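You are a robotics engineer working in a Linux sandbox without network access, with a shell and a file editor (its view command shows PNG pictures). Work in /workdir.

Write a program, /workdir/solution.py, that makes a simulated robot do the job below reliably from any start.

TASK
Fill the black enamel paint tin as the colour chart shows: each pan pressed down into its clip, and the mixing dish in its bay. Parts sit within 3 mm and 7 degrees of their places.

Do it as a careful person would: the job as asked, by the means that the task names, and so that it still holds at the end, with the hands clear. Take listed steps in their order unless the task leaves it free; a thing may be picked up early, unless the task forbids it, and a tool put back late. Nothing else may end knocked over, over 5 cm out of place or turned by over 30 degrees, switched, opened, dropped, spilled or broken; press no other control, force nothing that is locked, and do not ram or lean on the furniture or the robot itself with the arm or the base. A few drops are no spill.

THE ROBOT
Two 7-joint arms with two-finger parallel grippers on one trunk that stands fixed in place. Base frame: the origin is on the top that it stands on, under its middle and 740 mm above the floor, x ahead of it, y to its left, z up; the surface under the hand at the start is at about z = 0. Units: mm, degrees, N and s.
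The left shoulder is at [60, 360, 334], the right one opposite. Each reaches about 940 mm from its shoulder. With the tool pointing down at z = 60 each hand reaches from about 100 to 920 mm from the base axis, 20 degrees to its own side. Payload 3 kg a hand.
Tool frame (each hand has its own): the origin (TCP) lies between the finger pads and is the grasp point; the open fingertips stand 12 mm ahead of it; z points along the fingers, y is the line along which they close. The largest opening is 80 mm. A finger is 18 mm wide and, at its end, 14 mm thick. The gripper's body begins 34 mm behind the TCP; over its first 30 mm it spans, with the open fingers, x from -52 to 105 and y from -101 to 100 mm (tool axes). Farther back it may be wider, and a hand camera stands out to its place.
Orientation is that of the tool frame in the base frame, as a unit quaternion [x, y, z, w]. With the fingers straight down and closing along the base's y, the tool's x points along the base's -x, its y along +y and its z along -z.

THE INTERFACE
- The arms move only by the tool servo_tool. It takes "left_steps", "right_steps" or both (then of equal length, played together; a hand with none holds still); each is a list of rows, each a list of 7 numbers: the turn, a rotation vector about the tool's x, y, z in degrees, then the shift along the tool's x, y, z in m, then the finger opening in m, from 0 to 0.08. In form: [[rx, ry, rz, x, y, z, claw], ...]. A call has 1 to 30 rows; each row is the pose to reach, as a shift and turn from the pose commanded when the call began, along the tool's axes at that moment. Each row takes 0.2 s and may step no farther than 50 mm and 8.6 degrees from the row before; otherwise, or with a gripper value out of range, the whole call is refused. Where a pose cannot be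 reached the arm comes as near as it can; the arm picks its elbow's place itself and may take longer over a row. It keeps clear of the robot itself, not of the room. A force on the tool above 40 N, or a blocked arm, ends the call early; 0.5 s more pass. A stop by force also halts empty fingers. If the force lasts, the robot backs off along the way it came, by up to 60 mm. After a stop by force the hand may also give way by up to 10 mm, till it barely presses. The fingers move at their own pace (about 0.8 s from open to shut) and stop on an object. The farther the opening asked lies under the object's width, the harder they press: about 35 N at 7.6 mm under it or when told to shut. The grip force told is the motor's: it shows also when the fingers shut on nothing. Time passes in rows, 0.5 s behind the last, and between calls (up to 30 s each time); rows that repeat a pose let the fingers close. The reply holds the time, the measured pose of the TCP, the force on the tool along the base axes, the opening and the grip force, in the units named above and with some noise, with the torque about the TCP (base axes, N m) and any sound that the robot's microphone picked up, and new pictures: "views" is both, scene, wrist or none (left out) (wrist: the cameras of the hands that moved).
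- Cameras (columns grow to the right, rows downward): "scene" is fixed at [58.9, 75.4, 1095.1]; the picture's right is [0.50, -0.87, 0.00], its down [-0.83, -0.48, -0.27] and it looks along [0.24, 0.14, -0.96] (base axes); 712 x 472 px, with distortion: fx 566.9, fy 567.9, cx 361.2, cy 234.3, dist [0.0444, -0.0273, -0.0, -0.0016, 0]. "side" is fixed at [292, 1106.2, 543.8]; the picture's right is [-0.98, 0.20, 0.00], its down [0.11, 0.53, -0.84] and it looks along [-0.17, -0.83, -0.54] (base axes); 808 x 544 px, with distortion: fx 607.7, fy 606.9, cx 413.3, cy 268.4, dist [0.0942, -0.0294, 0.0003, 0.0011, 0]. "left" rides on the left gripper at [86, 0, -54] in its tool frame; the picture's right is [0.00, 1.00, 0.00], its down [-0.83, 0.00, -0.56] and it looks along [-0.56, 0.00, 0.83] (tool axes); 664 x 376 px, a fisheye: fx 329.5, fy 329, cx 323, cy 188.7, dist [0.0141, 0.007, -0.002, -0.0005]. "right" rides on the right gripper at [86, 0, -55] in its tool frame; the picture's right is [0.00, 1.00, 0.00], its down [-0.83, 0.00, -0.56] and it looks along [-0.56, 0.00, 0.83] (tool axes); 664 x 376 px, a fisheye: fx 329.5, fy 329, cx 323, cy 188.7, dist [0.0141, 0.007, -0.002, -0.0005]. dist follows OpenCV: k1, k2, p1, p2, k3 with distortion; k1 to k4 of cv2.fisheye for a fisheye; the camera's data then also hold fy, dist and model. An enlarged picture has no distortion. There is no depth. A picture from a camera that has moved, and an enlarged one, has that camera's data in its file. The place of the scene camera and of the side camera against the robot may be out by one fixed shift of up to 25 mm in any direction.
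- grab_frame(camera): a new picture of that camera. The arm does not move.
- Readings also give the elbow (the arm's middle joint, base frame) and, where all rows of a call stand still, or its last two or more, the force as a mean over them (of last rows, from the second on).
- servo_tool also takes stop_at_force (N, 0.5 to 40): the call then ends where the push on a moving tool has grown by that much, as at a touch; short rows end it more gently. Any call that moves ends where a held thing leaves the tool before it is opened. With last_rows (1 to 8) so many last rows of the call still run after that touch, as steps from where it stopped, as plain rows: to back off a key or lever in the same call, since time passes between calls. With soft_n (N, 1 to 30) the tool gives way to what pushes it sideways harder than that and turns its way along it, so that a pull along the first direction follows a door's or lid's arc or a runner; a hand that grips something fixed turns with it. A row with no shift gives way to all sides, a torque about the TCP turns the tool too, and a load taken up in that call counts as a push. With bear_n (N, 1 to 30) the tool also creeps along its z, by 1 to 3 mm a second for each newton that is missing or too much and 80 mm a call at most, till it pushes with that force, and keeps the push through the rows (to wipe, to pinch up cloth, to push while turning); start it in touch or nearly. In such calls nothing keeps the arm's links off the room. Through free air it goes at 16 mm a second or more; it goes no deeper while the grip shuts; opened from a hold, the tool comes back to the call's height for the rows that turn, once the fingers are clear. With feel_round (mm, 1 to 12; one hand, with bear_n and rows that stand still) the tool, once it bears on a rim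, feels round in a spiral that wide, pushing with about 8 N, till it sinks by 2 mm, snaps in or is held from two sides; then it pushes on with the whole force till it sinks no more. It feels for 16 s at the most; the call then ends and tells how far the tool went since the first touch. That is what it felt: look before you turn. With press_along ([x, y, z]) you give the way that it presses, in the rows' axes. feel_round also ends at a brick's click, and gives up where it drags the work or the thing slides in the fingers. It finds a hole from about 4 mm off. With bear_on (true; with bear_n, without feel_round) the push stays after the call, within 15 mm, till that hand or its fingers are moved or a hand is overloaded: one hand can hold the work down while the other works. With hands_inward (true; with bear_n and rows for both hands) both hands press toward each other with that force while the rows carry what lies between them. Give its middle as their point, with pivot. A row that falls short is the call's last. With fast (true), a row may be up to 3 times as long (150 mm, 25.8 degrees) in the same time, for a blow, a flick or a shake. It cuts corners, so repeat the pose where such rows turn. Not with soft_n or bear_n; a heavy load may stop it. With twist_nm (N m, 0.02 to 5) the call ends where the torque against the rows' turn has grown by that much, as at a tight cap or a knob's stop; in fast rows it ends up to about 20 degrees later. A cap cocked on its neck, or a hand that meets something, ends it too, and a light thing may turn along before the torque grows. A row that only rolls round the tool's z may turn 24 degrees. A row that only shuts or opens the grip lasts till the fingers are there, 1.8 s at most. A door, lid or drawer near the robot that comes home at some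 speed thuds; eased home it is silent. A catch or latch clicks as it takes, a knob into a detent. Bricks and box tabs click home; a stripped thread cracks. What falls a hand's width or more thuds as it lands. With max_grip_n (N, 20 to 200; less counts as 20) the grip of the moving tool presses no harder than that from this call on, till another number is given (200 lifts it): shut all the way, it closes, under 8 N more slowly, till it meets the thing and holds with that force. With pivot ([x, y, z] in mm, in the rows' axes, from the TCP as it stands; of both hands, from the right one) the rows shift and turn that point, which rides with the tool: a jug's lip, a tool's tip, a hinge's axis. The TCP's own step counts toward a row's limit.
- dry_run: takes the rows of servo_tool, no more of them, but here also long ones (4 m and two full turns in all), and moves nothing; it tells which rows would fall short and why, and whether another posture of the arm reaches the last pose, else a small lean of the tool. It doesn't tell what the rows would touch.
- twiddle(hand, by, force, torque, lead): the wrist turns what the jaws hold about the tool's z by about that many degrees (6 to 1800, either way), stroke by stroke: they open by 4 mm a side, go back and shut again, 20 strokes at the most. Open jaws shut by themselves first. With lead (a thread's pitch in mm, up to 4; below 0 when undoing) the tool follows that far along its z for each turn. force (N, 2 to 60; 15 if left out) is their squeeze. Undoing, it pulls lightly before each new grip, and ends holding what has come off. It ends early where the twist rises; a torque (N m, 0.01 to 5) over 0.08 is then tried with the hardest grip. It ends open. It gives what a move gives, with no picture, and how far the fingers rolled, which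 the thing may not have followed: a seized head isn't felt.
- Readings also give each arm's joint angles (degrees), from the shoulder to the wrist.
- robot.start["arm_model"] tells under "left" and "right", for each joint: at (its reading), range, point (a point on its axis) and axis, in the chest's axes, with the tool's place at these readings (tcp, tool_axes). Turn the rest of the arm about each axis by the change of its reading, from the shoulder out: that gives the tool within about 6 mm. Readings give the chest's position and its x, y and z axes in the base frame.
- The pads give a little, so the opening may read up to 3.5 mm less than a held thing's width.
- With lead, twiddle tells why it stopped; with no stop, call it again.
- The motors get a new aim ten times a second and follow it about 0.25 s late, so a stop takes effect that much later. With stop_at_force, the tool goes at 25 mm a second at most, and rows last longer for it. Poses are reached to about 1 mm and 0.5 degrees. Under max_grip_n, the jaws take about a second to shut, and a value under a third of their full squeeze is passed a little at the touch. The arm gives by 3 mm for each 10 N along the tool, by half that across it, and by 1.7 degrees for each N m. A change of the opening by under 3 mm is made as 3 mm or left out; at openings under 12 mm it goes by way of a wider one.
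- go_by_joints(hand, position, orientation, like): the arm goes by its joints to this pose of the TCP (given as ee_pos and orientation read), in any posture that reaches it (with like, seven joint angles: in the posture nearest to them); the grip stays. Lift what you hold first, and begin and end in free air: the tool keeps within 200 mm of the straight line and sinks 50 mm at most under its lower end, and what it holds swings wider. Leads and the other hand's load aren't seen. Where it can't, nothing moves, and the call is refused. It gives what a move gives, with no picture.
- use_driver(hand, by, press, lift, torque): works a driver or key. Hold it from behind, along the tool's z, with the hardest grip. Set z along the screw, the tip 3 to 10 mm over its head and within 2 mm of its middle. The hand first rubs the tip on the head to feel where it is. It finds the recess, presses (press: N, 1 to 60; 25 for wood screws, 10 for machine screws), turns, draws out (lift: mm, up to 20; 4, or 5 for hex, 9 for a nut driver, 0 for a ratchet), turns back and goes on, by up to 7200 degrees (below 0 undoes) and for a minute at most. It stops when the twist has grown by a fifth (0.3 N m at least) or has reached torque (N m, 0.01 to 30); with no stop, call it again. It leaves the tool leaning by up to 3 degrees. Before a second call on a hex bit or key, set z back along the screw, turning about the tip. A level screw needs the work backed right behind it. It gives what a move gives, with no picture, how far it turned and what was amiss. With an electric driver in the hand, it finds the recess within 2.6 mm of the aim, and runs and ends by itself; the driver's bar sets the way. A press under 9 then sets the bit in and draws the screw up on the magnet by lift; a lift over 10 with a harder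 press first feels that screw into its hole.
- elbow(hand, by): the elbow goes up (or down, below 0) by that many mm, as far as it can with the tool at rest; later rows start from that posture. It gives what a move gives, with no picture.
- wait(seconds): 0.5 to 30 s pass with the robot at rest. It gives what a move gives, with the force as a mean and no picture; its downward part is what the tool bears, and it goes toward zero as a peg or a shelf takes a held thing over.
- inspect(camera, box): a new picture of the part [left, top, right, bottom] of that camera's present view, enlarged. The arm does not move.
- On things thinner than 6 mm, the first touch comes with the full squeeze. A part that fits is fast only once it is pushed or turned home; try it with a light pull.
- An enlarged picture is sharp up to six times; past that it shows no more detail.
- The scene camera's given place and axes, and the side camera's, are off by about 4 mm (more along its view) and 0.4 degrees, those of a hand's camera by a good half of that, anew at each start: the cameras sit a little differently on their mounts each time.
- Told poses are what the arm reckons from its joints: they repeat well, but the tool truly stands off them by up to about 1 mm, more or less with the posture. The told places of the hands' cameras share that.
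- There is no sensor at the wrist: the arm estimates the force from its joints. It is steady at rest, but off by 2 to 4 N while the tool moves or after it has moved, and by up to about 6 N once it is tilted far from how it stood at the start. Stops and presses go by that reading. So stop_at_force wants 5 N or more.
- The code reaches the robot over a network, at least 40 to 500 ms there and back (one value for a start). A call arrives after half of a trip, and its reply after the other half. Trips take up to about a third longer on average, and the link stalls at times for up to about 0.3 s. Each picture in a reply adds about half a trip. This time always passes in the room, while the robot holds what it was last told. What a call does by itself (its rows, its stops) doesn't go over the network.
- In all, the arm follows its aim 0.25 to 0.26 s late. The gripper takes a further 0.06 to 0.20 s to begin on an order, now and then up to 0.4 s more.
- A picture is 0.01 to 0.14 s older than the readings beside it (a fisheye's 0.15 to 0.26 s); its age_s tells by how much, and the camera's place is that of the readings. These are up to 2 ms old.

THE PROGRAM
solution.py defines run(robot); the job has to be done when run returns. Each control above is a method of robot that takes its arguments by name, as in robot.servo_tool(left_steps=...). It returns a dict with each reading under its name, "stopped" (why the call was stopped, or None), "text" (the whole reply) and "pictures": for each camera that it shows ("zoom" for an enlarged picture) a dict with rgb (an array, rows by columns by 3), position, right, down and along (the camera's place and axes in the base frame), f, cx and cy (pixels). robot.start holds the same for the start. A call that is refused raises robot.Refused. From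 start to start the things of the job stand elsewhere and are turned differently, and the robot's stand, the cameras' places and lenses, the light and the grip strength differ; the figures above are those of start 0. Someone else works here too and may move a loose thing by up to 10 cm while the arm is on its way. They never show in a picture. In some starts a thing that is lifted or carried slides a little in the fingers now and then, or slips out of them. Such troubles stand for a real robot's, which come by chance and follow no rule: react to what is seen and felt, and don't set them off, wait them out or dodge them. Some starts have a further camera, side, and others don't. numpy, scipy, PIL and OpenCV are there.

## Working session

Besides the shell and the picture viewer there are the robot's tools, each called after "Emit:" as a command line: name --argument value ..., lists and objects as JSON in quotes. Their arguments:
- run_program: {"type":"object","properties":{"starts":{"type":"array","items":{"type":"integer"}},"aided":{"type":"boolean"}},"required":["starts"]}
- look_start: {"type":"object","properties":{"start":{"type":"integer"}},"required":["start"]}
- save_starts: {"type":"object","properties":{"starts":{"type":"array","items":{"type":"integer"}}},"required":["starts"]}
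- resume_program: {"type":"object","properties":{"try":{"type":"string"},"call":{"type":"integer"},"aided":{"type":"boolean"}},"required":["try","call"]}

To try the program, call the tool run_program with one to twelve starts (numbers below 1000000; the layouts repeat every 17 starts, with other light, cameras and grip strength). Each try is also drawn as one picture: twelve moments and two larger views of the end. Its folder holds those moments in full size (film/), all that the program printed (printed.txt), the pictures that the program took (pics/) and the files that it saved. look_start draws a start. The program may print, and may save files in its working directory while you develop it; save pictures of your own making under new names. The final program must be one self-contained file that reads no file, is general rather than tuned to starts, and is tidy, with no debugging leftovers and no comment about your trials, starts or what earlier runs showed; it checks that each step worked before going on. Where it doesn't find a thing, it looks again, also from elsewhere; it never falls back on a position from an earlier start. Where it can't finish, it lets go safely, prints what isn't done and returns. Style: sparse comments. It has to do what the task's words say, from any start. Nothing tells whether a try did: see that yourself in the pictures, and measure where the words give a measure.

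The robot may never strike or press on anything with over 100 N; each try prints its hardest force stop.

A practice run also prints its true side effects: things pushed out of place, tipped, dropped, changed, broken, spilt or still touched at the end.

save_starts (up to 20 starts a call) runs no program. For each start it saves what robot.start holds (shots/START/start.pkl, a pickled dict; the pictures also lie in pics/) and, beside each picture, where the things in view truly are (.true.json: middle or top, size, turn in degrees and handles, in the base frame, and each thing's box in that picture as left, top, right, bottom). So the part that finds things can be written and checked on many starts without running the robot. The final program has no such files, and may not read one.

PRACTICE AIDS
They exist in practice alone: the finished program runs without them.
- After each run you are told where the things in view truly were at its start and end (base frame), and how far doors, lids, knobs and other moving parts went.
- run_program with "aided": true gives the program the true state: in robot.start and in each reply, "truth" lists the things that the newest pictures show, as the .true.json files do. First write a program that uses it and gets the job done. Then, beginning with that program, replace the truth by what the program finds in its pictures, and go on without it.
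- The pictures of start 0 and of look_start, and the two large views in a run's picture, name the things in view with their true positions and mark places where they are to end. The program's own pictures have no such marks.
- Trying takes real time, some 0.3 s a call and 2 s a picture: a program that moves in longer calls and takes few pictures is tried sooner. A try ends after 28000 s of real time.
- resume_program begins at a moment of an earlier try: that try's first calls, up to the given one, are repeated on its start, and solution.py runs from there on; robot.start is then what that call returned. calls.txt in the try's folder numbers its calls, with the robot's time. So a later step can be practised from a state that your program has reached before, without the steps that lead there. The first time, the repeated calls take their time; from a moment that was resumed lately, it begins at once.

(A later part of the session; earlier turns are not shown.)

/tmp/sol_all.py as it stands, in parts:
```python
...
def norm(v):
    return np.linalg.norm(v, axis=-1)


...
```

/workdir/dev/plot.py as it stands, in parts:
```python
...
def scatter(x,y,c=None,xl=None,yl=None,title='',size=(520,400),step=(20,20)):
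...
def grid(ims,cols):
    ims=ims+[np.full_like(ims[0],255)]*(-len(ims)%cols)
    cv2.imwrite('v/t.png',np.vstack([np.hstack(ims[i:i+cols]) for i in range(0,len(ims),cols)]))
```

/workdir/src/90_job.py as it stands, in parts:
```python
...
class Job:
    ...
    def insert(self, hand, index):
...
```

```bash
cd /workdir && cat src/30_camera.py src/35_shape.py src/40_things.py src/45_clutter.py
```

```text
# ---------------------------------------------------------------- pictures

class View:
    """A picture with its camera."""

    def __init__(self, picture, shift=0.0):
        self.rgb = np.asarray(picture['rgb'])
        self.origin = np.array(picture['position'], float) + shift
        self.axes = np.array([picture['right'], picture['down'], picture['along']], float).T
        self.focal = np.array([picture['f'], picture.get('fy', picture['f'])])
        self.middle = np.array([picture['cx'], picture['cy']])
        self.fisheye = picture['dist'] if picture.get('model') == 'fisheye' else None
        self.size = np.array(self.rgb.shape[1::-1])
        self.hidden = np.zeros(self.rgb.shape[:2], np.uint8)
        self.level = max(np.percentile(self.rgb[::4, ::4], 85), 60.0)

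    def pixels(self, points):
        local = (np.asarray(points) - self.origin) @ self.axes
        if self.fisheye is None:
            return local[..., :2] / np.maximum(local[..., 2:], 1e-3) * self.focal + self.middle
        off = norm(local[..., :2]) + 1e-9
        angle = np.minimum(np.arctan2(off, local[..., 2]), 1.4)
        angle = angle * np.polyval([*self.fisheye[::-1], 1], angle ** 2)
        return local[..., :2] * (angle / off)[..., None] * self.focal + self.middle

    def hide(self, balls):
        """Masks what the balls cover."""
        ring = np.linspace(0, 2 * np.pi, 14)[:, None]
        for ball in balls:
            sight = ball[:3] - self.origin
            if sight @ self.axes[:, 2] > ball[3]:
                across = np.linalg.svd(sight[None])[2][1:] * ball[3]
                outline = self.pixels(ball[:3] + np.cos(ring) * across[0] + np.sin(ring) * across[1])
                cv2.fillPoly(self.hidden, [np.clip(outline, -9999, 9999).astype(np.int32)], 1)

    def sees(self, points):
        at = np.round(self.pixels(points)).clip(-1, self.size).astype(int)
        inside = ((at >= 2) & (at < self.size - 2)).all(-1)
        at = at * inside[..., None]
        return inside & (self.hidden[at[..., 1], at[..., 0]] == 0)

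    def sample(self, points, image=None):
        at = self.pixels(points).astype(np.float32)
        image = self.rgb if image is None else image
        return cv2.remap(image, at[..., 0], at[..., 1], cv2.INTER_LINEAR, borderMode=cv2.BORDER_REPLICATE)

    def slide(self, points, height):
        """Where the lines of sight to points meet a level."""
        sight = points - self.origin
        return self.origin + sight * (height - self.origin[2]) / sight[..., 2:]


def sheet(centre, size, pitch, R=np.eye(3)):
    """A grid of points in the x-y plane of a frame."""
    u, v = (np.arange(-side / 2, side / 2 + 1e-6, pitch) for side in size)
    return centre + u[None, :, None] * R[:, 0] + v[:, None, None] * R[:, 1]


# ---------------------------------------------------------------- finding shapes by their edges

@dataclass(eq=False)
class Pose:
    centre: np.ndarray
    R: np.ndarray

    def __call__(self, points):
        return self.centre + np.asarray(points, float) @ self.R.T

    def local(self, points):
        return (points - self.centre) @ self.R

    def __matmul__(self, other):
        return Pose(self(other.centre), self.R @ other.R)

    def inverse(self):
        return Pose(self.local(np.zeros(3)), self.R.T)

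    def moved(self, shift=0.0, spin=0.0):
        return Pose(self.centre + shift, self.R @ turn('z', spin))

    def solid(self, size, centre=(0, 0, 0), **options):
        """A box that stands on a point of this frame."""
        return Solid(self(np.add(centre, size[2] / 2 * UP)), size, self.R, **options)


def outline(centre, size, sign=0, facing=0, sides='xy', trim=0.0):
    """Edges of a level rectangle. Sign 1 is brighter inside; facing 1 shows only from outside, -1 from inside."""
    edges = []
    for axis, side in product(map('xy'.index, sides), (-1, 1)):
        across, along = side * np.eye(3)[axis], np.eye(3)[1 - axis]
        edges.append((centre + across * size[axis] / 2, along * (size[1 - axis] - 2 * trim), across, sign, facing))
    return edges


class Shape:
    def __init__(self, edges, piece=15.0):
        pieces = [(middle + span * ((k + 0.5) / count - 0.5), span / count, *rest) for middle, span, *rest in edges
                  for count in [int(np.ceil(norm(span) / piece))] for k in range(count)]
        self.middle, self.span, self.across, self.sign, self.facing = map(np.array, zip(*pieces))

    def search(self, view, centre, size, pitch, yaws, least, tolerance=1.0):
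        """Level poses where the picture's edges run like the shape's, with their scores."""
        ground = sheet(centre, (size, size), pitch)
        sharp = max(pitch * view.focal[0] / norm(view.origin - centre) / 2.5, 0.3)
        image = view.sample(ground, cv2.GaussianBlur(view.rgb.astype(np.float32), (0, 0), sharp))
        slope = (cv2.Scharr(image, -1, 1, 0) + 1j * cv2.Scharr(image, -1, 0, 1)) / (32 * view.level)
        tensor = (slope ** 2).mean(2) * view.sees(ground)
        tensor = ndimage.gaussian_filter(tensor / (np.abs(tensor) + 0.025 ** 2), tolerance / pitch)
        side = fft.next_fast_len(len(ground) + int(norm(self.middle[:, :2]).max() / pitch) + 2)
        spectrum = fft.fft2(tensor.astype(np.complex64), (side, side))
        top = self.facing == 0
        points = (self.middle[top] + np.linspace(-0.45, 0.45, 10)[:, None, None] * self.span[top]) @ [1, 1j, 0]
        weight = np.tile((self.across[top] @ [1, 1j, 0]) ** 2 * norm(self.span[top]), (10, 1))
        best, angle = np.zeros(tensor.shape), np.zeros(tensor.shape)
        for yaw in yaws:
            spin = np.exp(1j * np.radians(yaw))
            at = points * spin / pitch
            kernel = np.zeros((side, side), np.complex64)
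            np.add.at(kernel, (np.round(at.imag).astype(int), np.round(at.real).astype(int)), weight * spin ** 2)
            score = fft.ifft2(spectrum * fft.fft2(kernel).conj()).real[:len(best), :len(best)] / np.abs(weight).sum()
            angle[score > best] = yaw
            best = np.maximum(best, score)
        peaks = np.argwhere((best > least) & (best == ndimage.maximum_filter(best, int(12 / pitch) + 1)))
        found = [(best[i, j], Pose(ground[i, j] * [1, 1, 0], turn('z', angle[i, j]))) for i, j in peaks]
        return sorted(found, key=lambda peak: -peak[0])

    def responses(self, view, pose, offsets, covers):
        """How strong each visible piece's edge is at offsets across it."""
        middle, span, across = pose(self.middle), self.span @ pose.R.T, self.across @ pose.R.T
        sight = middle - view.origin
        normal = np.cross(span, sight)
        gain = (normal * across).sum(1)
        seen = view.sees(middle + span / 2) & view.sees(middle - span / 2) & (np.abs(gain) > 0.2 * norm(normal))
        seen &= self.facing * (sight * across).sum(1) <= -0.1 * norm(sight) * np.abs(self.facing)
        for solid, share in product(covers, (-0.4, 0.4)):
            seen &= ~solid.blocks(view.origin, middle + share * span)
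        if not seen.any():
            return None
        grid = (middle[seen, None, None] + np.linspace(-0.47, 0.47, 16)[:, None, None] * span[seen, None, None]
                + offsets[:, None] * across[seen, None, None])
        profile = view.sample(grid.reshape(-1, len(offsets), 3)).reshape(*grid.shape).mean(1)
        step = offsets[1] - offsets[0]
        blur = max(0.8 * np.median(norm(sight[seen])) / view.focal[0], 0.12, 0.6 * step)
        slope = ndimage.gaussian_filter1d(profile, blur / step, 1, order=1) * blur / step / view.level
        sign = self.sign[seen, None]
        strength = np.sqrt((slope ** 2).mean(2)) * (sign * slope.mean(2) <= 0)
        return strength / (strength + 0.04), middle[seen], normal[seen] / gain[seen, None], seen

    def fit(self, views, pose, shifts, turns, covers=(), finest=0.2):
        """Moves the pose within the given shifts (vectors) and turns (rotation vectors) to where the edges are."""
        twists = np.array([[*shift, 0, 0, 0] for shift in shifts] + [[0, 0, 0, *np.radians(t)] for t in turns], float)
        steps = np.array(list(product(np.linspace(-1, 1, 9 if len(twists) < 5 else 5), repeat=len(twists))))
        while True:
            spread = norm(twists[:, :3]).max()
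            offsets = np.linspace(-1, 1, 97) * (2.5 * spread + 1)
            found = [r for view in views if (r := self.responses(view, pose, offsets, covers))]
            if not found:
                return pose, np.zeros(1)
            strength, middle, normal, _ = map(np.concatenate, zip(*found))
            strength = ndimage.maximum_filter1d(strength, 1 + 2 * int(spread / 6 / (offsets[1] - offsets[0])), 1)
            moved = steps @ twists @ np.c_[normal, np.cross(middle - pose.centre, normal)].T
            at = np.clip((moved - offsets[0]) / (offsets[1] - offsets[0]), 0, len(offsets) - 1.001)
            rows, index = np.arange(len(middle)), at.astype(int)
            met = strength[rows, index] * (index + 1 - at) + strength[rows, index + 1] * (at - index)
            best = np.argmax(met.mean(1) - 0.003 * (steps ** 2).sum(1) * min(spread, 1))
            twist = steps[best] @ twists
            pose = Pose(pose.centre + twist[:3], Rotation.from_rotvec(twist[3:]).as_matrix() @ pose.R)
            if spread <= finest:
                return pose, met[best]
            twists = twists * 0.4

    def settle(self, views, pose, shift, yaw, height=0.0, covers=(), finest=0.2):
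        """Fits a level pose; its height may change along the first view's line of sight."""
        sight = views[0].origin - pose.centre
        shifts = [pose.R[:, 0] * shift, pose.R[:, 1] * shift] + [sight * height / sight[2]] * (height > 0)
        return self.fit(views, pose, shifts, [UP * yaw], covers, finest)


# ---------------------------------------------------------------- the things of the job

PAN_SIZE, DISH_SIZE = np.array([19.0, 30.0, 12.0]), np.array([40.0, 100.0, 14.0])
PLATE, TRAY = 8.0, 6.0

# The tin's x runs toward the dish, its y toward the hinge. Places 0 to 7 are the hinge row, 16 is the bay.
PITCH, ROW, BAY = 22.4, 25.05, 16
PLACES = np.array([[-29.57 + PITCH * (k - 3.5), v, PLATE] for v in (ROW, -ROW) for k in range(8)] + [[98.1, 0, 6.3]])
DIVIDERS = np.array([[-29.57 + PITCH * (k - 4), v, 12.1] for v in (ROW, -ROW) for k in range(9)])
GUIDES = [([98.1 + u, v, 11.9], (2.75, 14)) for u in (-22.3, 22.3) for v in (-40, 40)]
RAILS = [([98.1, v, 11.9], (48, 2.75)) for v in (-52.1, 52.1)]
TIN = Shape(outline([0, 0, 20.8], (260, 120.7), 1, trim=9) + outline([-29.57, 0, PLATE], (187.3, 98.9), trim=2)
            + [edge for place in DIVIDERS for edge in outline(place, (1.3, 21), sides='x')]
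            + [edge for place in PLACES[:BAY] for edge in outline(place + 6 * UP, (9, 34.2), sides='y')]
            + [edge for place, size in GUIDES for edge in outline(place, size, 1, sides='x')]
            + [edge for place, size in RAILS for edge in outline(place, size, 1, sides='y')], 22)

PAN_OUTLINE = Shape(outline([0, 0, 12], (18.1, 29.1), trim=1.5), 30)
PAN = Shape(outline([0, 0, 12], (18.8, 29.7), 1, trim=1) + outline([0, 0, 12], (17, 27.9), -1, trim=1), 10)
HELD_PAN = Shape(outline([0, 0, 12], (17, 27.9), -1, trim=1.5) + outline([0, 0, 12], (19, 30), sides='x', trim=3), 7)
DISH = Shape(outline([0, 0, 14], (39.8, 99.8), 1, trim=3)
             + [edge for v in (-32, 0, 32) for edge in outline([0, v, 14], (32.4, 29.3), trim=6)], 20)

# The chart is a leaning A3 card; its x runs along its foot, its y up its face.
CHART_LEAN = turn('z', -90) @ turn('x', 59.5)
SWATCHES = np.array([[-175.3 + 41 * k, v, 0] for v in (195.5, 97) for k in range(8)])
CHART = Shape([edge for place in SWATCHES for edge in outline(place, (35.5, 69.5), -1, trim=3)]
              + outline([0, 148.5, 0], (420, 297), 1, trim=10), 70)
CHART_ROW = Shape([edge for a in SWATCHES[:8, 0] for edge in outline([0, -a, 0], (16, 35.5), sides='y')])


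def patch(view, pose, centre, size, pitch=1.0):
    """The colours seen on a rectangle of a thing."""
    points = sheet(pose(centre), size, pitch, pose.R)
    return view.sample(points)[view.sees(points)].astype(float)


def find_chart(view):
    """The chart's pose and the colours of its sixteen places relative to its paper."""
    best, row = (0, None), CHART_LEAN @ [0, SWATCHES[0, 1], 0]
    middle = view.origin * [0, 1, 0] + [600, 0, row[2] + 5]
    for _, pose in CHART_ROW.search(view, middle, 900, 2.5, range(-45, 46, 2), 0.25, 2.5)[:8]:
        pose = Pose(pose(5 * UP - row * [1, 0, 0]), pose.R @ CHART_LEAN)
        for shift in (20, 6):
            pose, met = CHART.settle([view], pose, shift, shift / 6, finest=1)
        best = max(best, (met.sum() / len(CHART.sign), pose), key=lambda found: found[0])
    score, pose = best
    if score < 0.4 or not view.sees(pose(SWATCHES)).all():
        return None
    paper = [np.percentile(patch(view, pose, [a, 153, 0], (41, 20), 2), 80, axis=0) for a in SWATCHES[:, 0]]
    paint = [np.median(patch(view, pose, place, (18, 40), 2), 0) for place in SWATCHES]
    return pose, np.array(paint) / paper, score


def find_tin(views, covers=()):
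    """The tin's pose and how well it fits, from whole pictures."""
    best = (0, None)
    for view in views:
        below = view.origin * [1, 1, 0] + 14 * UP
        for _, pose in TIN.search(view, below, 620, 2.5, range(0, 360, 3), 0.2, 2.0)[:2]:
            for spin in (0, 180):
                fitted, met = TIN.settle([view], Pose(pose.centre, pose.R @ turn('z', spin)), 8, 3, 3, covers, 1)
                best = max(best, (met.sum() / len(TIN.sign), fitted), key=lambda found: found[0])
    return best


@dataclass(eq=False)
class Part:
    """A pan, or the dish if it has no colour."""
    pose: Pose
    colour: np.ndarray = None
    on_tray: bool = False
    blur: float = 0.0

    @property
    def size(self):
        return DISH_SIZE if self.colour is None else PAN_SIZE

    @property
    def shape(self):
        return DISH if self.colour is None else PAN

    def span(self, spin):
        """The width between the fingers; along its length the dish is held by its two cross walls."""
        if spin % 90:
            return norm(self.size[:2])
        return self.size[0] if spin % 180 else 34.7 if self.colour is None else self.size[1]


def blur_at(view, pose):
    sight = view.origin - pose.centre
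    return norm(sight) ** 3 / sight[2] ** 2


def rings_of(view, pose):
    """The colours along a pan's four sides, from inside its rim to well outside, and the white of the rim."""
    sides = PAN_OUTLINE.middle[:, None] + np.linspace(-0.5, 0.5, 16)[:, None] * PAN_OUTLINE.span[:, None]
    rings = [pose(sides + PAN_OUTLINE.across[:, None] * offset) for offset in (-2.5, -0.3, 0, 0.3, 2.5, 9)]
    rings = np.array([np.median(view.sample(ring), 1) for ring in rings], float)
    white = np.sort(rings[1:4].max(0), 0)[1:].mean(0) + 1
    return rings / white, white


def paint_of(view, pose):
    """A pan's colour relative to its white rim."""
    return np.median(patch(view, pose, 12 * UP, (13, 24)), 0) / rings_of(view, pose)[1]


def read_pan(view, pose):
    """The pan with its colour, if a pan lies there paint up."""
    inside = patch(view, pose, 12 * UP, (13, 24))
    if len(inside) < 250 or view.sees(pose(PAN.middle)).mean() < 0.85:
        return None
    rings, white = rings_of(view, pose)
    paint, rim, ground = paint_of(view, pose), rings[1:4].max(0).min(1), np.median(rings[5].mean(1))
    even = (inside / white).std(0).mean() < 0.06 and np.abs(rings[0] - paint).mean(1).max() < 0.08
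    coloured = (rim - rings[0].min(1)).min() > 0.2
    pale = (rim - rings[4].min(1)).min() > 0.15 and ground < 0.8 and paint.min() > 0.6
    return Part(pose, paint, ground < 0.4, blur_at(view, pose)) if even and (coloured or pale) else None


def find_pans(view, centre, size):
    found = []
    for _, pose in PAN_OUTLINE.search(view, centre * [1, 1, 0] + 15 * UP, size, 0.9, range(0, 180, 6), 0.42)[:40]:
        pose, _ = PAN.settle([view], Pose(pose.centre + 3 * UP, pose.R), 2.5, 6, finest=0.4)
        if seen := read_pan(view, pose):
            pose.centre = view.slide(pose(12 * UP), 12 + TRAY * seen.on_tray) - 12 * UP
            found.append(seen)
    return found


def find_dish(view, centre, size):
    """The best fit of the dish and its score."""
    best = (0, None)
    for _, pose in DISH.search(view, centre * [1, 1, 0] + 18 * UP, size, 1.5, range(0, 180, 3), 0.35, 1.5)[:4]:
        pose, met = DISH.settle([view], Pose(pose.centre + 4 * UP, pose.R), 3, 3, 5, finest=0.4)
        body = np.concatenate([patch(view, pose, [u, 0, 14], (1, 90)) for u in (-18, 18)])
        if len(met) == len(DISH.sign) and np.median(body) > 0.7 * view.level:
            best = max(best, (np.sort(met)[:-6].mean(), pose), key=lambda found: found[0])
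    return best


def colour_gaps(paints, swatches):
    """How unlike each paint is to each swatch of the chart; brightness counts less than hue."""
    gap = np.array(paints)[:, None] - (0.075 + 0.75 * swatches)
    return norm(gap - 0.55 * gap.mean(2, keepdims=True))


def pads(opening):
    """The borders of the black finger pads in the tool's frame."""
    edges = [((9, 9.12, 2.5), (0, 0, 11), (0, 1, 0)), ((0, 7.32, -5.3), (14, 0, 0), (0, 1, 0)),
             ((6.5, 4.5, 12.57), (0, 6, 0), (0, 0, 1)), ((-9, 4.5, -4.12), (0, 6, 0), (0, 0, -1))]
    return Shape([(np.add(middle, [0, opening / 2, 0]) * side, np.array(span), across * side, -1, 0)
                  for middle, span, across in edges for side in np.array([[1, 1, 1], [1, -1, 1]])], 6)


def disc(radius):
    return cv2.getStructuringElement(cv2.MORPH_ELLIPSE, (2 * radius + 1,) * 2)


class Clutter:
    """A height map of all else on the bench: the trays' rims, and what the pictures have not shown to be free."""
    CELL, RIM = 2.0, 10.5
    HEIGHTS = np.array([RIM, 44, 56, 68, 80, 92, 104, 128, 164, 200, 248, 296])

    def __init__(self):
        self.ground = sheet(np.array([300, 200, self.RIM - 1]), (1000, 1800), self.CELL)
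        self.rims, self.known = np.zeros(self.ground.shape[:2], bool), np.zeros(self.ground.shape[:2], np.uint8)
        self.rim_view, self.tops = np.zeros((2, *self.rims.shape))

    def cells(self, points):
        at = np.round((points[..., :2] - self.ground[0, 0, :2]) / self.CELL).astype(int)
        return at[..., 1].clip(0, self.rims.shape[0] - 1), at[..., 0].clip(0, self.rims.shape[1] - 1)

    def add_rims(self, view):
        """Rims are narrow strips of wood colour."""
        sight = view.origin - self.ground
        quality = view.sees(self.ground) * (sight[..., 2] / norm(sight)) ** 2 / norm(sight)
        colour = view.sample(self.ground, cv2.GaussianBlur(view.rgb, (0, 0), 1)).astype(np.float32) + 12
        warmth = np.log(colour[..., 0] / colour[..., 2])
        strip = (cv2.morphologyEx(warmth, cv2.MORPH_TOPHAT, disc(3)) > 0.2) & (quality > 0)
        strip &= warmth > np.log(np.median((view.rgb[..., 0] + 12.0) / (view.rgb[..., 2] + 12.0))) + 0.2
        pieces, _ = ndimage.label(strip, np.ones((3, 3)))
        better = quality > 0.9 * self.rim_view
        self.rims[better] = ((np.bincount(pieces.ravel()) > 22)[pieces] & strip)[better]
        self.rim_view = np.maximum(self.rim_view, quality)

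    def carve(self, views, flat, tall):
        """Keeps the space that is unseen, or is seen mostly against edges other than known things' and wood's own."""
        for solid in flat + tall:
            corners = solid.centre + np.array(list(product((-1, 1), repeat=3))) * solid.half @ solid.R.T
            cv2.fillConvexPoly(self.known, cv2.convexHull(np.int32(self.cells(corners)[::-1]).T.copy()), 1)
        known = cv2.dilate(self.known | self.rims, disc(8)) > 0
        voxels = (self.ground[::3, ::3][~known[::3, ::3]] + np.arange(26, 290, 12)[:, None, None] * UP).reshape(-1, 3)
        voxels = voxels[voxels[:, 2] < np.where(voxels[:, 0] > 500, 290, 130)]
        plain, edged, explained, unseen = votes = np.zeros((4, len(voxels)), int)
        for view in views:
            image = cv2.GaussianBlur(view.rgb.astype(np.float32), (0, 0), 1.3)
            slope = np.sqrt((cv2.Scharr(image, -1, 1, 0) ** 2 + cv2.Scharr(image, -1, 0, 1) ** 2).mean(2)) / 32
            slope *= ndimage.minimum_filter(np.log((image[..., 0] + 12) / (image[..., 2] + 12)), 5) < 0.25
            behind = known | ndimage.binary_dilation(
                np.any([solid.blocks(view.origin, self.ground) for solid in tall], 0), iterations=8)
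            edge = (view.sample(self.ground, slope) > 0.016 * view.level) & ~behind
            edge = cv2.morphologyEx(cv2.dilate(np.uint8(edge), disc(2)), cv2.MORPH_CLOSE, disc(5))
            fields, _ = ndimage.label(1 - edge)
            kind = np.where(behind, 2, edge | (np.bincount(fields.ravel()) < 5000)[fields])
            kind[~view.sees(self.ground) | (norm(self.ground - view.origin) > 2 * view.origin[2])] = 3
            kind[[0, -1]] = kind[:, [0, -1]] = 3
            index = np.flatnonzero(voxels[:, 2] < view.origin[2] - 20)
            votes[kind[self.cells(view.slide(voxels[index], self.RIM))], index] += 1
        taken = voxels[(edged > 3 * plain) & (edged >= explained) | (plain + explained == 0)]
        tops, feet = np.zeros((2, *known.shape))
        np.maximum.at(tops, self.cells(taken), taken[:, 2] + 6)
        feet[self.cells(taken[taken[:, 2] < 55])] = 1
        feet = cv2.morphologyEx(cv2.dilate(feet, np.ones((3, 3))), cv2.MORPH_OPEN, disc(3))
        self.tops = cv2.dilate(tops, np.ones((3, 3))) * cv2.dilate(feet, disc(15))

    def update(self):
        layers = [self.rims] + [self.tops > below for below in self.HEIGHTS[:-1]]
        self.gaps = np.stack([cv2.distanceTransform(1 - np.uint8(layer), cv2.DIST_L2, 5) for layer in layers], -1)
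        self.gaps = np.minimum(self.gaps, 500) * self.CELL - self.CELL / 2

    def distance(self, points):
        flat, above = self.gaps[self.cells(points)], points[..., 2:] - self.HEIGHTS
        return (np.hypot(flat.clip(0), above.clip(0)) + np.maximum(flat, above).clip(max=0)).min(-1)
```

```bash
cd /workdir; cat dev/t_keep.py; cat /tmp/b.py; cat dev/dry_main.py; cat dev/ed.py; cat dev/kv.py; cat dev/t_plan.py; cat dev/ov.py | head -30; ls dev
```

```text
import sys,time,glob; sys.path.insert(0,'dev')
from kv import *
from fake import Fake
from collections import Counter
np.set_printoptions(suppress=True,linewidth=200)
S=loadsrc('80'); S.log=lambda *a:None
D=[d for f in sorted(glob.glob('runs/017_start*/dry.pkl')) for d in pickle.load(open(f,'rb'))]
from plot import *
D=[d for d in D if d['res'] and 'body' in d['res'][1] and d['res'][2]<5]
for d in D:
    d['r']=d['res'][0]; d['tool']=S.Pose(d['c']+S.turn('z',d['b'])[:,0]*d['r']+d['z']*S.UP,S.pointing_down(d['b']+d['rel'],d['lean']))
SETS=[('left',360),('right',360),('right',0),('right',-360),('left',-360)]
if __name__=='__main__':
    ims=[]
    for h,cy in SETS:
        E=[d for d in D if d['hand']==h and d['c'][1]==cy and abs(d['rel'])<45 and d['lean']>57]
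        ims.append(scatter([d['b'] for d in E],[d['r'] for d in E],[abs(d['rel']) for d in E],(-140,140),(50,180),f'{h} {cy}'))
    E=[d for d in D if d['c'][1]!=0 and abs(d['b'])<60]
    ims.append(scatter([S.wrap(d['rel']) for d in E],[d['r'] for d in E],[d['lean'] for d in E],(-180,180),(70,230),'rel',step=(30,20)))
    grid(ims,3)
import sys; sys.path.insert(0,'dev')
from t_keep import *
from scipy.optimize import least_squares
for d in D:
    s=1 if d['c'][1]>0 else -1; d['mb']=d['b']*s; d['mrel']=d['rel']*s; d['s']=s
B=[d for d in D if d['c'][1]!=0 and -95<d['mb']<90]
C=np.array([d['tool'].centre-d['c'] for d in B]); R=np.array([d['tool'].R for d in B]); W=np.array([d['width'] for d in B]); Sg=np.array([d['s'] for d in B])
P0=dict(cx=0,cy=-6,R=70,z0=45,z1=140,m=25,
 c1x=100,c1y=10,c1z=-55,c2x=100,c2y=10,c2z=-85,
 b1x=15,b1y=100,b1z=-45,b2x=15,b2y=95,b2z=-105,b3x=30,b3y=60,b3z=-110,kx=-52,ky=15,kz=-50,k2x=-52,k2y=15,k2z=-86,
 fx=9,fy=14,fz=12,f2x=10,f2y=26,f2z=-25)
def pts(p):
    out=[];nm=[]
    for k,sx in (('c1',(1,)),('c2',(1,)),('b1',(1,-1)),('b2',(1,-1)),('b3',(1,-1)),('k',(1,)),('k2',(1,))):
        for a in sx:
            for t in (-1,0,1): out.append(np.tile([a*p[k+'x'],t*p[k+'y'],p[k+'z']],(len(B),1))); nm.append(k)
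    for k in ('f','f2'):
        for a in (1,-1):
            for t in (1,-1):
                for y in (0,p[k+'y']): out.append(np.c_[np.full(len(B),a*p[k+'x']),t*(W/2+y),np.full(len(B),p[k+'z'])]); nm.append(k)
    return np.stack(out,1),np.array(nm)
def dist(p):
    L,nm=pts(p); X=C[:,None]+np.einsum('nij,nkj->nki',R,L); X[...,1]*=Sg[:,None]
    f=np.hypot(X[...,0]-p['cx'],X[...,1]-p['cy'])-p['R']; v=np.maximum(p['z0']-X[...,2],X[...,2]-p['z1'])
    return np.hypot(f.clip(0),v.clip(0))+np.maximum(f,v).clip(max=0)-p['m'],nm
K=list(P0); x0=np.array([P0[k] for k in K],float)
def res(x):
    d,_=dist(dict(zip(K,x))); return np.r_[d.min(1),(x-x0)*0.05]
r=least_squares(res,x0,loss='soft_l1',f_scale=1); p=dict(zip(K,r.x)); print({k:round(v,1) for k,v in p.items()})
d,nm=dist(p); e=d.min(1); who=nm[d.argmin(1)]
for k in dict.fromkeys(nm):
    m=who==k
    if m.any(): print(k,m.sum(),np.percentile(e[m],[2,10,50,90,98]).round(1))
ims=[scatter([d[k] for d in B],e,[list(dict.fromkeys(nm)).index(w) for w in who],None,(-12,16),k,step=(20,2)) for k in ('mb','mrel','lean','z','width')]
grid(ims,3)
import re
def run(robot):
    B = Bench(robot); out = []
    seed = int(abs(robot.start['right_ee_pos'][0] * 10 + robot.start['left_ee_pos'][1] * 1000)) + int(robot.start['pictures']['scene']['rgb'].sum() % 1000)
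    rng = np.random.default_rng(seed)
    for hand in B.hands.values():
        hand.glide(Pose(np.array([min(hand.aim.centre[0], 440), hand.aim.centre[1], 370]), hand.aim.R), 40)
    B.room.solids['unseen'] = [Solid((500, 0, 80), (1200, 3000, 160)), Solid((750, 0, 145), (500, 3000, 290))]
    plan = [('left', 360, -125, 125, 16), ('right', 360, -130, 20, 12), ('right', 0, -110, 110, 5), ('right', -360, -60, 125, 7), ('left', -360, -20, 130, 5)]
    for name, cy, b0, b1, n in plan:
        hand = B.use(B.hands[name]); c = np.array([60 * (cy != 0), cy, 0.]); done = 0
        for _ in range(200):
            if done == n: break
            bearing = rng.uniform(b0, b1); kind = rng.random()
            rel, lean = (rng.uniform(-50, 50), rng.uniform(45, 65)) if kind < .4 else (rng.uniform(-180, 180), rng.uniform(-25, 50))
            R = pointing_down(bearing + rel, lean); way = turn('z', bearing)[:, 0]
            q, _ = hand.arm.postures([c + way * 160 + 25 * UP], [R])
            q = q[hand.arm.slack(q).min(1) > 8] if len(q) else q
            if not len(q): continue
            q = q[np.argsort(hand.arm.strain(q))][:1]
            if hand.arm.strain(q)[0] > 30: continue
            for r, z in ((200, 60), (240, 130), (250, 225)):
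                q, ok = hand.arm.solve((c + way * r + z * UP)[None], R[None], q, 30, 0.3)
            if not ok[0] or (np.ravel(B.room.clearance(hand.arm, q, 34)) < [8, -5]).any(): continue
            try:
                if not hand.travel(q[0]): continue
            except Trouble: continue
            done += 1
            hand.grip(float(rng.choice([0, 23, 34, 60])))
            for k in range(8):
                b, rl, ln, z = bearing + rng.uniform(-12, 12), rel + rng.uniform(-18, 18), lean + rng.uniform(-9, 9), rng.uniform(16, 45)
                R = pointing_down(b + rl, ln); way = turn('z', b)[:, 0]
                rs = np.r_[250, np.linspace(230, 62, 29)]; res = None
                for _ in range(2):
                    rows = []
                    for r in rs:
                        ch = hand.aim.inverse() @ Pose(c + way * r + z * UP, R)
                        rows.append(np.r_[Rotation.from_matrix(ch.R).as_rotvec(degrees=True), ch.centre / 1000, hand.asked / 1000].tolist())
                    text = robot.dry_run(**{name + '_steps': rows})['text']
                    m = re.search(r'\(row (\d+): (.*?); short by ([\d.]+) mm', text)
                    if not m: break
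                    r = rs[int(m[1]) - 1]; res = (r, m[2], float(m[3]), int(m[1])); rs = np.r_[250, np.linspace(r + 12, r - 2, 29)]
                out.append(dict(hand=name, c=c, b=b, rel=rl, lean=ln, z=z, width=hand.width, q=hand.joints.copy(), res=res, model=None))
        pickle.dump(out, open('dry.pkl', 'wb'))
    print(len(out))
import re
def sub(f,a,b):
    p='/workdir/src/'+f; s=open(p).read(); assert s.count(a)>=1,(f,a[:60]); open(p,'w').write(s.replace(a,b))
def fn(f,name,new):
    """replace a method/function (by name) with new text"""
    p='/workdir/src/'+f; s=open(p).read(); m=re.search(r'^( *)def '+name+r'\(',s,re.M); assert m,(f,name)
    e=re.search(r'\n\n+(?= {0,%d}\S)|\n*\Z'%len(m[1]),s[m.start():]); end=m.start()+e.start()
    open(p,'w').write(s[:m.start()]+new.strip('\n')+s[end:] if new.strip() else s[:m.start()].rstrip('\n')+s[end:])
import sys; sys.path.insert(0,'/workdir/dev')
from ov import *
from mont import mont
import glob
def kload(S,f):
    d=pickle.load(open(f,'rb')); p=d['pic']; p['rgb']=cv2.imdecode(p['rgb'],1)[...,::-1].copy()
    v=S.View(p); v.hidden=np.unpackbits(d['hidden'])[:v.hidden.size].reshape(v.hidden.shape); v.d=d; v.f=f
    v.origin,v.axes=d['origin'],d['vaxes']
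    return v
def kall(S,run): return [kload(S,f) for f in sorted(glob.glob(f'/workdir/runs/{run}/k*.pkl'))]
def show(v):
    im=v.rgb.copy(); c,_=cv2.findContours(v.hidden,cv2.RETR_LIST,cv2.CHAIN_APPROX_NONE); cv2.drawContours(im,c,-1,(255,0,255),1)
    cv2.putText(im,v.f.split('/')[-1][:-4]+v.d['hand'][0],(4,24),0,.8,(255,255,0),2)
    return im[...,::-1]
if __name__=='__main__':
    S=loadsrc('30'); run=sys.argv[1]; cols=int(sys.argv[2]); w=int(sys.argv[3])
    ks=eval(sys.argv[4])
    mont([show(kload(S,f'/workdir/runs/{run}/k{k:03d}.pkl')) for k in ks],'/workdir/v/t.png',cols,w)
import copy
def tool(v):
    v=copy.copy(v); A=v.d['axes']; v.origin=A.T@(v.d['origin']-v.d['place']); v.axes=A.T@v.d['vaxes']; v.hidden=v.hidden*0; return v
def calib(S,vs,verbose=False):
    for h in ('left','right'):
        ws=[tool(v) for v in vs if v.d['hand']==h and v.fisheye is not None]; sh=S.pads(ws[0].d['width']); I=S.Pose(np.zeros(3),np.eye(3))
        def f(ws):
            p,_=sh.fit(ws,I,6*np.eye(3),[],finest=1); return sh.fit(ws,p,2*np.eye(3),[],finest=.1)
        p,m=f(ws[:8])
        if verbose: print(h,(-p.centre).round(2),m.mean().round(2),np.std([f([w])[0].centre for w in ws],0).round(2))
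        for v in vs:
            if v.d['hand']==h: v.origin=v.d['origin']-v.d['axes']@p.centre
import sys,time; sys.path.insert(0,'dev')
from kv import *
from fake import Fake
from multiprocessing import Pool
cv2.setNumThreads(1)
np.set_printoptions(suppress=True,linewidth=200)
S=loadsrc('80')
ORDER='lemon orange scarlet rose violet cobalt sky teal lime forest ochre sienna maroon grey black white dish'.split()
def bench(s):
    S.log=lambda *a:None
    B=S.Bench(Fake(S,s)); d=pickle.load(open(f'/tmp/bench{s}.pkl','rb'))
    B.tin,B.chart,B.loose=d['tin'],d['chart'],d['loose']; B.clutter.rims,B.clutter.tops=d['rims'],d['tops']; B.clutter.update(); B.room.clutter=B.clutter; B.refresh()
    B.area=[p.pose.centre for p in B.loose]
    return B
def job(s):
    B=bench(s); P=S.Planner(B); t=time.time(); out=[]
    for k,p in B.wanted().items():
        def best(f):
            r=[(x[0].cost,h.name,x[0].choice) for h in B.hands.values() if (x:=f(h))]
            return min(r,key=lambda a:a[0]) if r else None
        def fm(b): return f'{b[1][0]}{b[0]:.0f}/{b[2].spin},{b[2].lean},{b[2].shift}'
        b=best(lambda h:P.direct(h,p,k,S.grasps(S.LENGTHWISE,S.EASY)))
        if b and b[0]<25: continue
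        b=best(lambda h:P.direct(h,p,k,S.grasps(S.LENGTHWISE,S.LEANING,(0,-3,3))))
        if b and b[0]<38: continue
        c=best(lambda h:P.any_picks(h,p))
        txt=f'{ORDER[k]}{p.pose.centre[:2].round()}:{b and fm(b)}'
        if c:
            st=P.staged(B.hands[c[1]],p,k,c[2],25) or P.staged(B.hands[c[1]],p,k,c[2],45); txt+=f' STAGE {fm(c)}'+('' if st else ' NOWHERE')
        if not c or c[0]>25:
            e=P.slide(list(B.hands.values()),p,100)
            txt+=f' PULL {e and (e[2][:2].round().tolist(),fm((e[1][0].cost,e[0].name,e[1][0].choice)),e[1][0].choice.depth)}'
        out.append(txt)
    print(s,round(time.time()-t),'; '.join(out),flush=True)
if __name__=='__main__':
  with Pool(2) as P: R=P.map(job,eval(sys.argv[1]) if len(sys.argv)>1 else (0,1,2,3,6,7,9,11,14,16),1)
import sys; sys.path.insert(0,'/workdir/dev')
from cam import *
def loadsrc(upto='99'):
    import glob
    ns={'__name__':'sol'}
    import types; m=types.ModuleType('sol'); sys.modules['sol']=m
    src=''.join(open(f).read() for f in sorted(glob.glob('/workdir/src/*.py')) if f.split('/')[-1][:2]<=upto)
    open('/tmp/sol_all.py','w').write(src)
    exec(compile(src,'/tmp/sol_all.py','exec'),m.__dict__); return m
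def start(s): return pickle.load(open(f'/workdir/shots/{s}/start.pkl','rb'))
def truth(s):
    th={}
    for c in ['scene','right','left','side']:
        for t in json.load(open(f'/workdir/shots/{s}/pics/000_{c}.true.json'))['things']: th[t['name'].split()[0] if 'pan' in t['name'] else 'tin']=t
    return th
base.py
build.sh
cam.py
dry_main.py
ed.py
fake.py
feas.py
hooks.py
ins.py
kin.py
ks.py
kv.py
mont.py
ov.py
plot.py
refu.py
sect.py
survey_main.py
t_clutter.py
t_keep.py
t_map.py
t_near.py
t_plan.py
t_ref.py
t_ref2.py
t_study.py
```

```bash
cd /workdir && cat dev/plot.py | head -30; cat > /tmp/c.py <<'E'
import sys; sys.path.insert(0,'dev')
from t_keep import *
for d in D:
    s=1 if d['c'][1]>0 else -1; d['mb']=d['b']*s; d['mrel']=d['rel']*s; d['s']=s
def pts(w):
    P=[(93.1,10.5,-51.6),(105.7,10.1,-70.1),(-48.8,14.5,-46.5),(-47.5,16,-94)]+[(a*x,y,z) for a in (1,-1) for x,y,z in ((13.9,92.3,-38.6),(13.9,97.6,-60.8),(28.4,79.5,-125.4))]
    P=[(x,t*y,z) for x,y,z in P for t in (-1,0,1)]
    P+=[(a*x,t*(w/2+y),z) for a in (1,-1) for t in (1,-1) for x,Y,z in ((7.5,12.9,9.1),(7.3,16.3,-7.2)) for y in (0,Y)]
    return np.array(P)
B=[d for d in D if d['c'][1]!=0]
def dist(X):
    f=np.hypot(X[...,0]-5.3,X[...,1]+6.2)-86.3; v=np.maximum(38.4-X[...,2],X[...,2]-154.5)
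    return np.hypot(f.clip(0),v.clip(0))+np.maximum(f,v).clip(max=0)-10.8
for d in B:
    X=d['tool'](pts(d['width']))-d['c']; X[:,1]*=d['s']; d['X']=X; d['e']=dist(X).min()
if __name__=='__main__':
    ims=[scatter([d['mb'] for d in B],[d['e'] for d in B],[d['lean'] for d in B],(-140,140),(-10,70),'e',step=(20,10))]
    F=[d for d in B if d['e']>3]
    print(len(F))
    for d in sorted(F,key=lambda d:d['mb'])[::4]: 
        k=np.argmin(np.hypot(d['X'][:,0]+60,d['X'][:,1]))
        print(d['hand'][0],d['c'][1],*(int(d[k]) for k in ('mb','mrel','lean','z','r','e')),d['X'][k].round())
    C=[d for d in D if d['c'][1]==0]
    ims.append(scatter([d['b'] for d in C],[d['r'] for d in C],[d['lean'] for d in C],(-140,140),(50,200),'post',step=(20,10)))
    grid(ims,2)
E
python3 /tmp/c.py
```

```text
import numpy as np, cv2
def scatter(x,y,c=None,xl=None,yl=None,title='',size=(520,400),step=(20,20)):
    x,y=np.array(x,float),np.array(y,float); W,H=size; im=np.full((H,W,3),255,np.uint8)
    xl=xl or (x.min()-1,x.max()+1); yl=yl or (y.min()-1,y.max()+1)
    X=lambda v:int(35+(v-xl[0])/(xl[1]-xl[0])*(W-45)); Y=lambda v:int(H-22-(v-yl[0])/(yl[1]-yl[0])*(H-45))
    for v in np.arange(np.ceil(xl[0]/step[0])*step[0],xl[1],step[0]): cv2.line(im,(X(v),20),(X(v),H-22),(225,)*3); cv2.putText(im,f'{v:g}',(X(v)-10,H-8),0,.33,(0,0,0))
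    for v in np.arange(np.ceil(yl[0]/step[1])*step[1],yl[1],step[1]): cv2.line(im,(35,Y(v)),(W-10,Y(v)),(225,)*3); cv2.putText(im,f'{v:g}',(2,Y(v)+3),0,.33,(0,0,0))
    c=np.zeros(len(x)) if c is None else np.array(c,float)
    if len(x):
        col=cv2.applyColorMap(np.uint8((c-c.min())/(np.ptp(c)+1e-9)*255)[None],cv2.COLORMAP_JET)[0]; title+=f' c {c.min():.0f}..{c.max():.0f}'
        for a,b,k in zip(x,y,col): cv2.circle(im,(X(a),Y(b)),2,k.tolist(),-1)
    cv2.putText(im,title,(40,14),0,.45,(0,0,0)); return im
def grid(ims,cols):
    ims=ims+[np.full_like(ims[0],255)]*(-len(ims)%cols)
    cv2.imwrite('v/t.png',np.vstack([np.hstack(ims[i:i+cols]) for i in range(0,len(ims),cols)]))
159
l 360.0 -129 -62 67 18 208 62 [-144.  -63.   46.]
l 360.0 -122 -67 58 16 212 53 [-124.  -84.   48.]
l -360.0 -116 -46 65 44 174 45 [-132.  -77.   73.]
l 360.0 -74 -45 48 31 242 100 [ -24. -203.   68.]
l 360.0 -65 -49 60 29 196 61 [ -15. -163.   61.]
r 360.0 -58 -41 43 16 162 26 [  -9. -138.   55.]
r 360.0 -52 114 39 38 223 8 [ 72. -88.  77.]
l 360.0 -46 -22 40 27 146 3 [ 78. -75. 127.]
r -360.0 -25 -39 48 43 146 7 [ 88. -71.  43.]
l 360.0 49 -19 42 24 134 3 [ 64.  76. 126.]
l 360.0 65 -50 39 17 176 35 [ 37. 140. 117.]
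l 360.0 74 58 51 18 144 13 [-45.  92.  53.]
l 360.0 81 54 49 31 149 21 [-57.  94.  67.]
l 360.0 86 36 54 17 125 17 [-82.  93.  51.]
l 360.0 88 74 50 44 177 14 [-59.  95.  94.]
l 360.0 90 30 50 28 120 7 [-90.  92.  64.]
l 360.0 91 9 65 42 110 8 [-43.  91.  45.]
l 360.0 94 38 43 29 143 20 [-89.  92.  67.]
l 360.0 95 46 40 31 157 34 [-84.  93.  70.]
l 360.0 98 22 62 18 111 10 [-36.  85.  21.]
l 360.0 101 55 39 27 178 38 [-84.  95.  66.]
l 360.0 102 36 48 20 146 31 [-107.   86.   57.]
l 360.0 104 19 58 42 132 23 [-61.  94.  44.]
l 360.0 105 1 56 27 116 17 [-69.  88.  29.]
l 360.0 105 16 50 25 124 13 [-64.  86.  26.]
l 360.0 108 33 54 31 145 31 [-122.   79.   65.]
l 360.0 108 19 72 39 137 29 [-71.  95.  44.]
l 360.0 110 27 56 40 136 25 [-58.  98.  42.]
l 360.0 112 19 62 18 121 20 [-57.  87.  21.]
l 360.0 114 18 69 41 131 25 [-64.  95.  45.]
l 360.0 117 -5 42 36 131 8 [-58.  82. 138.]
l 360.0 118 6 60 25 124 24 [-72.  86.  27.]
l 360.0 118 36 50 20 163 50 [-136.   68.   55.]
l 360.0 119 7 70 33 139 37 [-86.  94.  38.]
l 360.0 120 0 41 44 134 10 [-59.  81. 145.]
l 360.0 120 -3 69 25 127 28 [-86.  86.  29.]
l 360.0 121 -8 64 31 133 31 [-88.  93.  35.]
l 360.0 127 -23 56 36 135 30 [-79.  96.  38.]
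l 360.0 129 -11 63 39 142 38 [-107.   87.   42.]
l 360.0 134 -13 57 37 146 43 [-108.   87.   39.]
```

View /workdir/v/t.png

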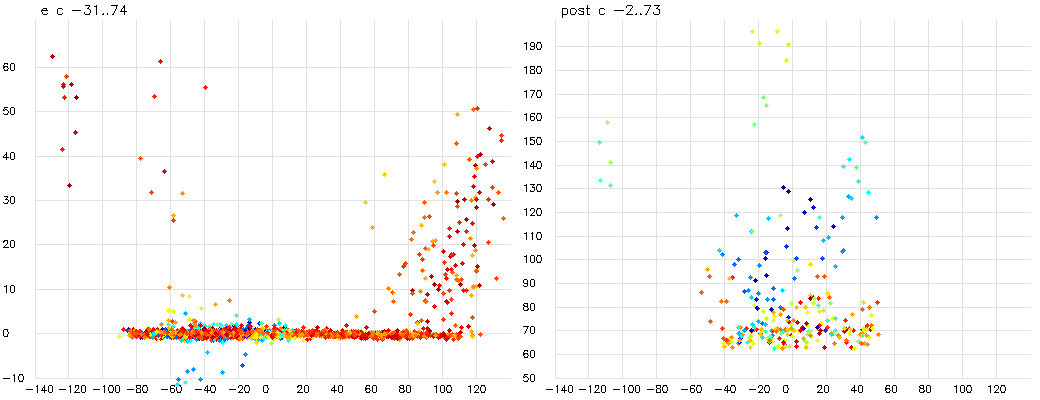

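```bash
cd /workdir && cat > /tmp/d.py <<'E'
import sys; sys.path.insert(0,'/tmp')
from c import *
from scipy.optimize import least_squares
F=[d for d in B if d['mb']>60 or d['mb']<-100]
X=np.array([d['X'] for d in F]); E=np.array([d['e'] for d in F])
def cyl(p,X):
    y0,z0,R,x1,m=p
    f=np.hypot(X[...,1]-y0,X[...,2]-z0)-R; v=X[...,0]-x1
    return np.hypot(f.clip(0),v.clip(0))+np.maximum(f,v).clip(max=0)-m
def box(p,X):
    y1,z0,z1,x1,m=p
    d=np.stack([np.abs(X[...,1])-y1,np.maximum(z0-X[...,2],X[...,2]-z1),X[...,0]-x1],-1)
    return np.linalg.norm(d.clip(0),axis=-1)+d.max(-1).clip(max=0)-m
for f,p0 in ((cyl,[0,65,80,-40,11]),(box,[84,40,100,-50,11])):
    r=least_squares(lambda p:np.minimum(f(p,X).min(1),E),p0,loss='soft_l1'); e=r.fun
    print(r.x.round(1),np.percentile(e,[2,10,50,90,98]).round(1),r.cost)
# post
C=[d for d in D if d['c'][1]==0]
X=np.array([d['tool'](pts(d['width'])) for d in C]); 
def up(p,X):
    cx,cy,R,z0,z1,m=p
    f=np.hypot(X[...,0]-cx,X[...,1]-cy)-R; v=np.maximum(z0-X[...,2],X[...,2]-z1)
    return np.hypot(f.clip(0),v.clip(0))+np.maximum(f,v).clip(max=0)-m
for p0 in ([0,0,45,0,100,11],[0,0,45,0,50,11]):
    r=least_squares(lambda p:up(p,X).min(1),p0,loss='cauchy'); e=r.fun
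    print(r.x.round(1),np.percentile(e,[2,10,25,50,75,90,98]).round(1),r.cost)
E
python3 /tmp/d.py
```

```text
[ 10.2  53.1  96.6 -20.3 -17.4] [-21.9  -7.6  -0.3   4.3   8.5] 938.444692900021
[ 461.5 -301.5  400.9  304.5 -348.6] [-2.2 -1.4 -0.3  2.4  6.1] 261.9985501089535
[   6.8    0.4  319.9 -248.   379.9 -272.2] [-19.4 -11.3  -2.3  -0.2   0.7   1.9  24.4] 247.66295848805115
[   0.     0.1  965.5 -887.   971.2 -911.4] [-3.  -1.8 -0.5  0.2  1.3 12.3 38.8] 204.57664858267714
```

```bash
cd /workdir && cat > /tmp/d.py <<'E'
import sys; sys.path.insert(0,'/tmp')
from c import *
from scipy.optimize import least_squares
F=[d for d in B if d['mb']>60 or d['mb']<-100]
X=np.array([d['X'] for d in F]); E=np.array([d['e'] for d in F])
def up(p,X):
    cx,cy,R,z0,z1=p
    f=np.hypot(X[...,0]-cx,X[...,1]-cy)-R; v=np.maximum(z0-X[...,2],X[...,2]-z1)
    return np.hypot(f.clip(0),v.clip(0))+np.maximum(f,v).clip(max=0)-10.8
for z0,z1 in ((38,100),(30,140),(10,90)):
    r=least_squares(lambda p:np.minimum(up(p,X).min(1),E),[-68,-3,87,z0,z1],loss='soft_l1'); e=r.fun
    print(r.x.round(1),np.percentile(e,[2,10,50,90,98]).round(1),r.cost)
C=[d for d in D if d['c'][1]==0]
X=np.array([d['tool'](pts(d['width'])) for d in C]); 
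for p0 in ([0,0,45,0,100],[0,0,45,0,50],[0,0,45,30,80]):
    r=least_squares(lambda p:up(p,X).min(1),p0,loss='cauchy'); e=r.fun
    print(r.x.round(1),np.percentile(e,[2,10,25,50,75,90,98]).round(1),r.cost)
E
python3 /tmp/d.py
```

```text
[-68.9  -2.1  86.3  38.  100. ] [-1.2 -0.8 -0.2  0.5  1.4] 97.16953405361033
[-68.9  -2.1  86.3  38.1  79. ] [-1.3 -0.8 -0.2  0.5  1.4] 99.83500155198061
[-68.9  -2.1  86.3  38.   96.9] [-1.2 -0.8 -0.2  0.5  1.4] 97.16953405291865
[ 6.9  0.8 36.7 -0.  97.5] [-19.5 -11.8  -5.7  -0.4   0.6   1.8  25.4] 304.8425540317468
[-1.7  0.1 44.7 -0.2 48.9] [-8.1 -5.3 -1.8  0.1  0.8 13.4 41.7] 277.47744308893994
[ 2.7 -0.2 40.9 33.  79.8] [-17.  -10.5  -1.2  -0.    0.5   1.5  25.6] 222.64056222239316
```

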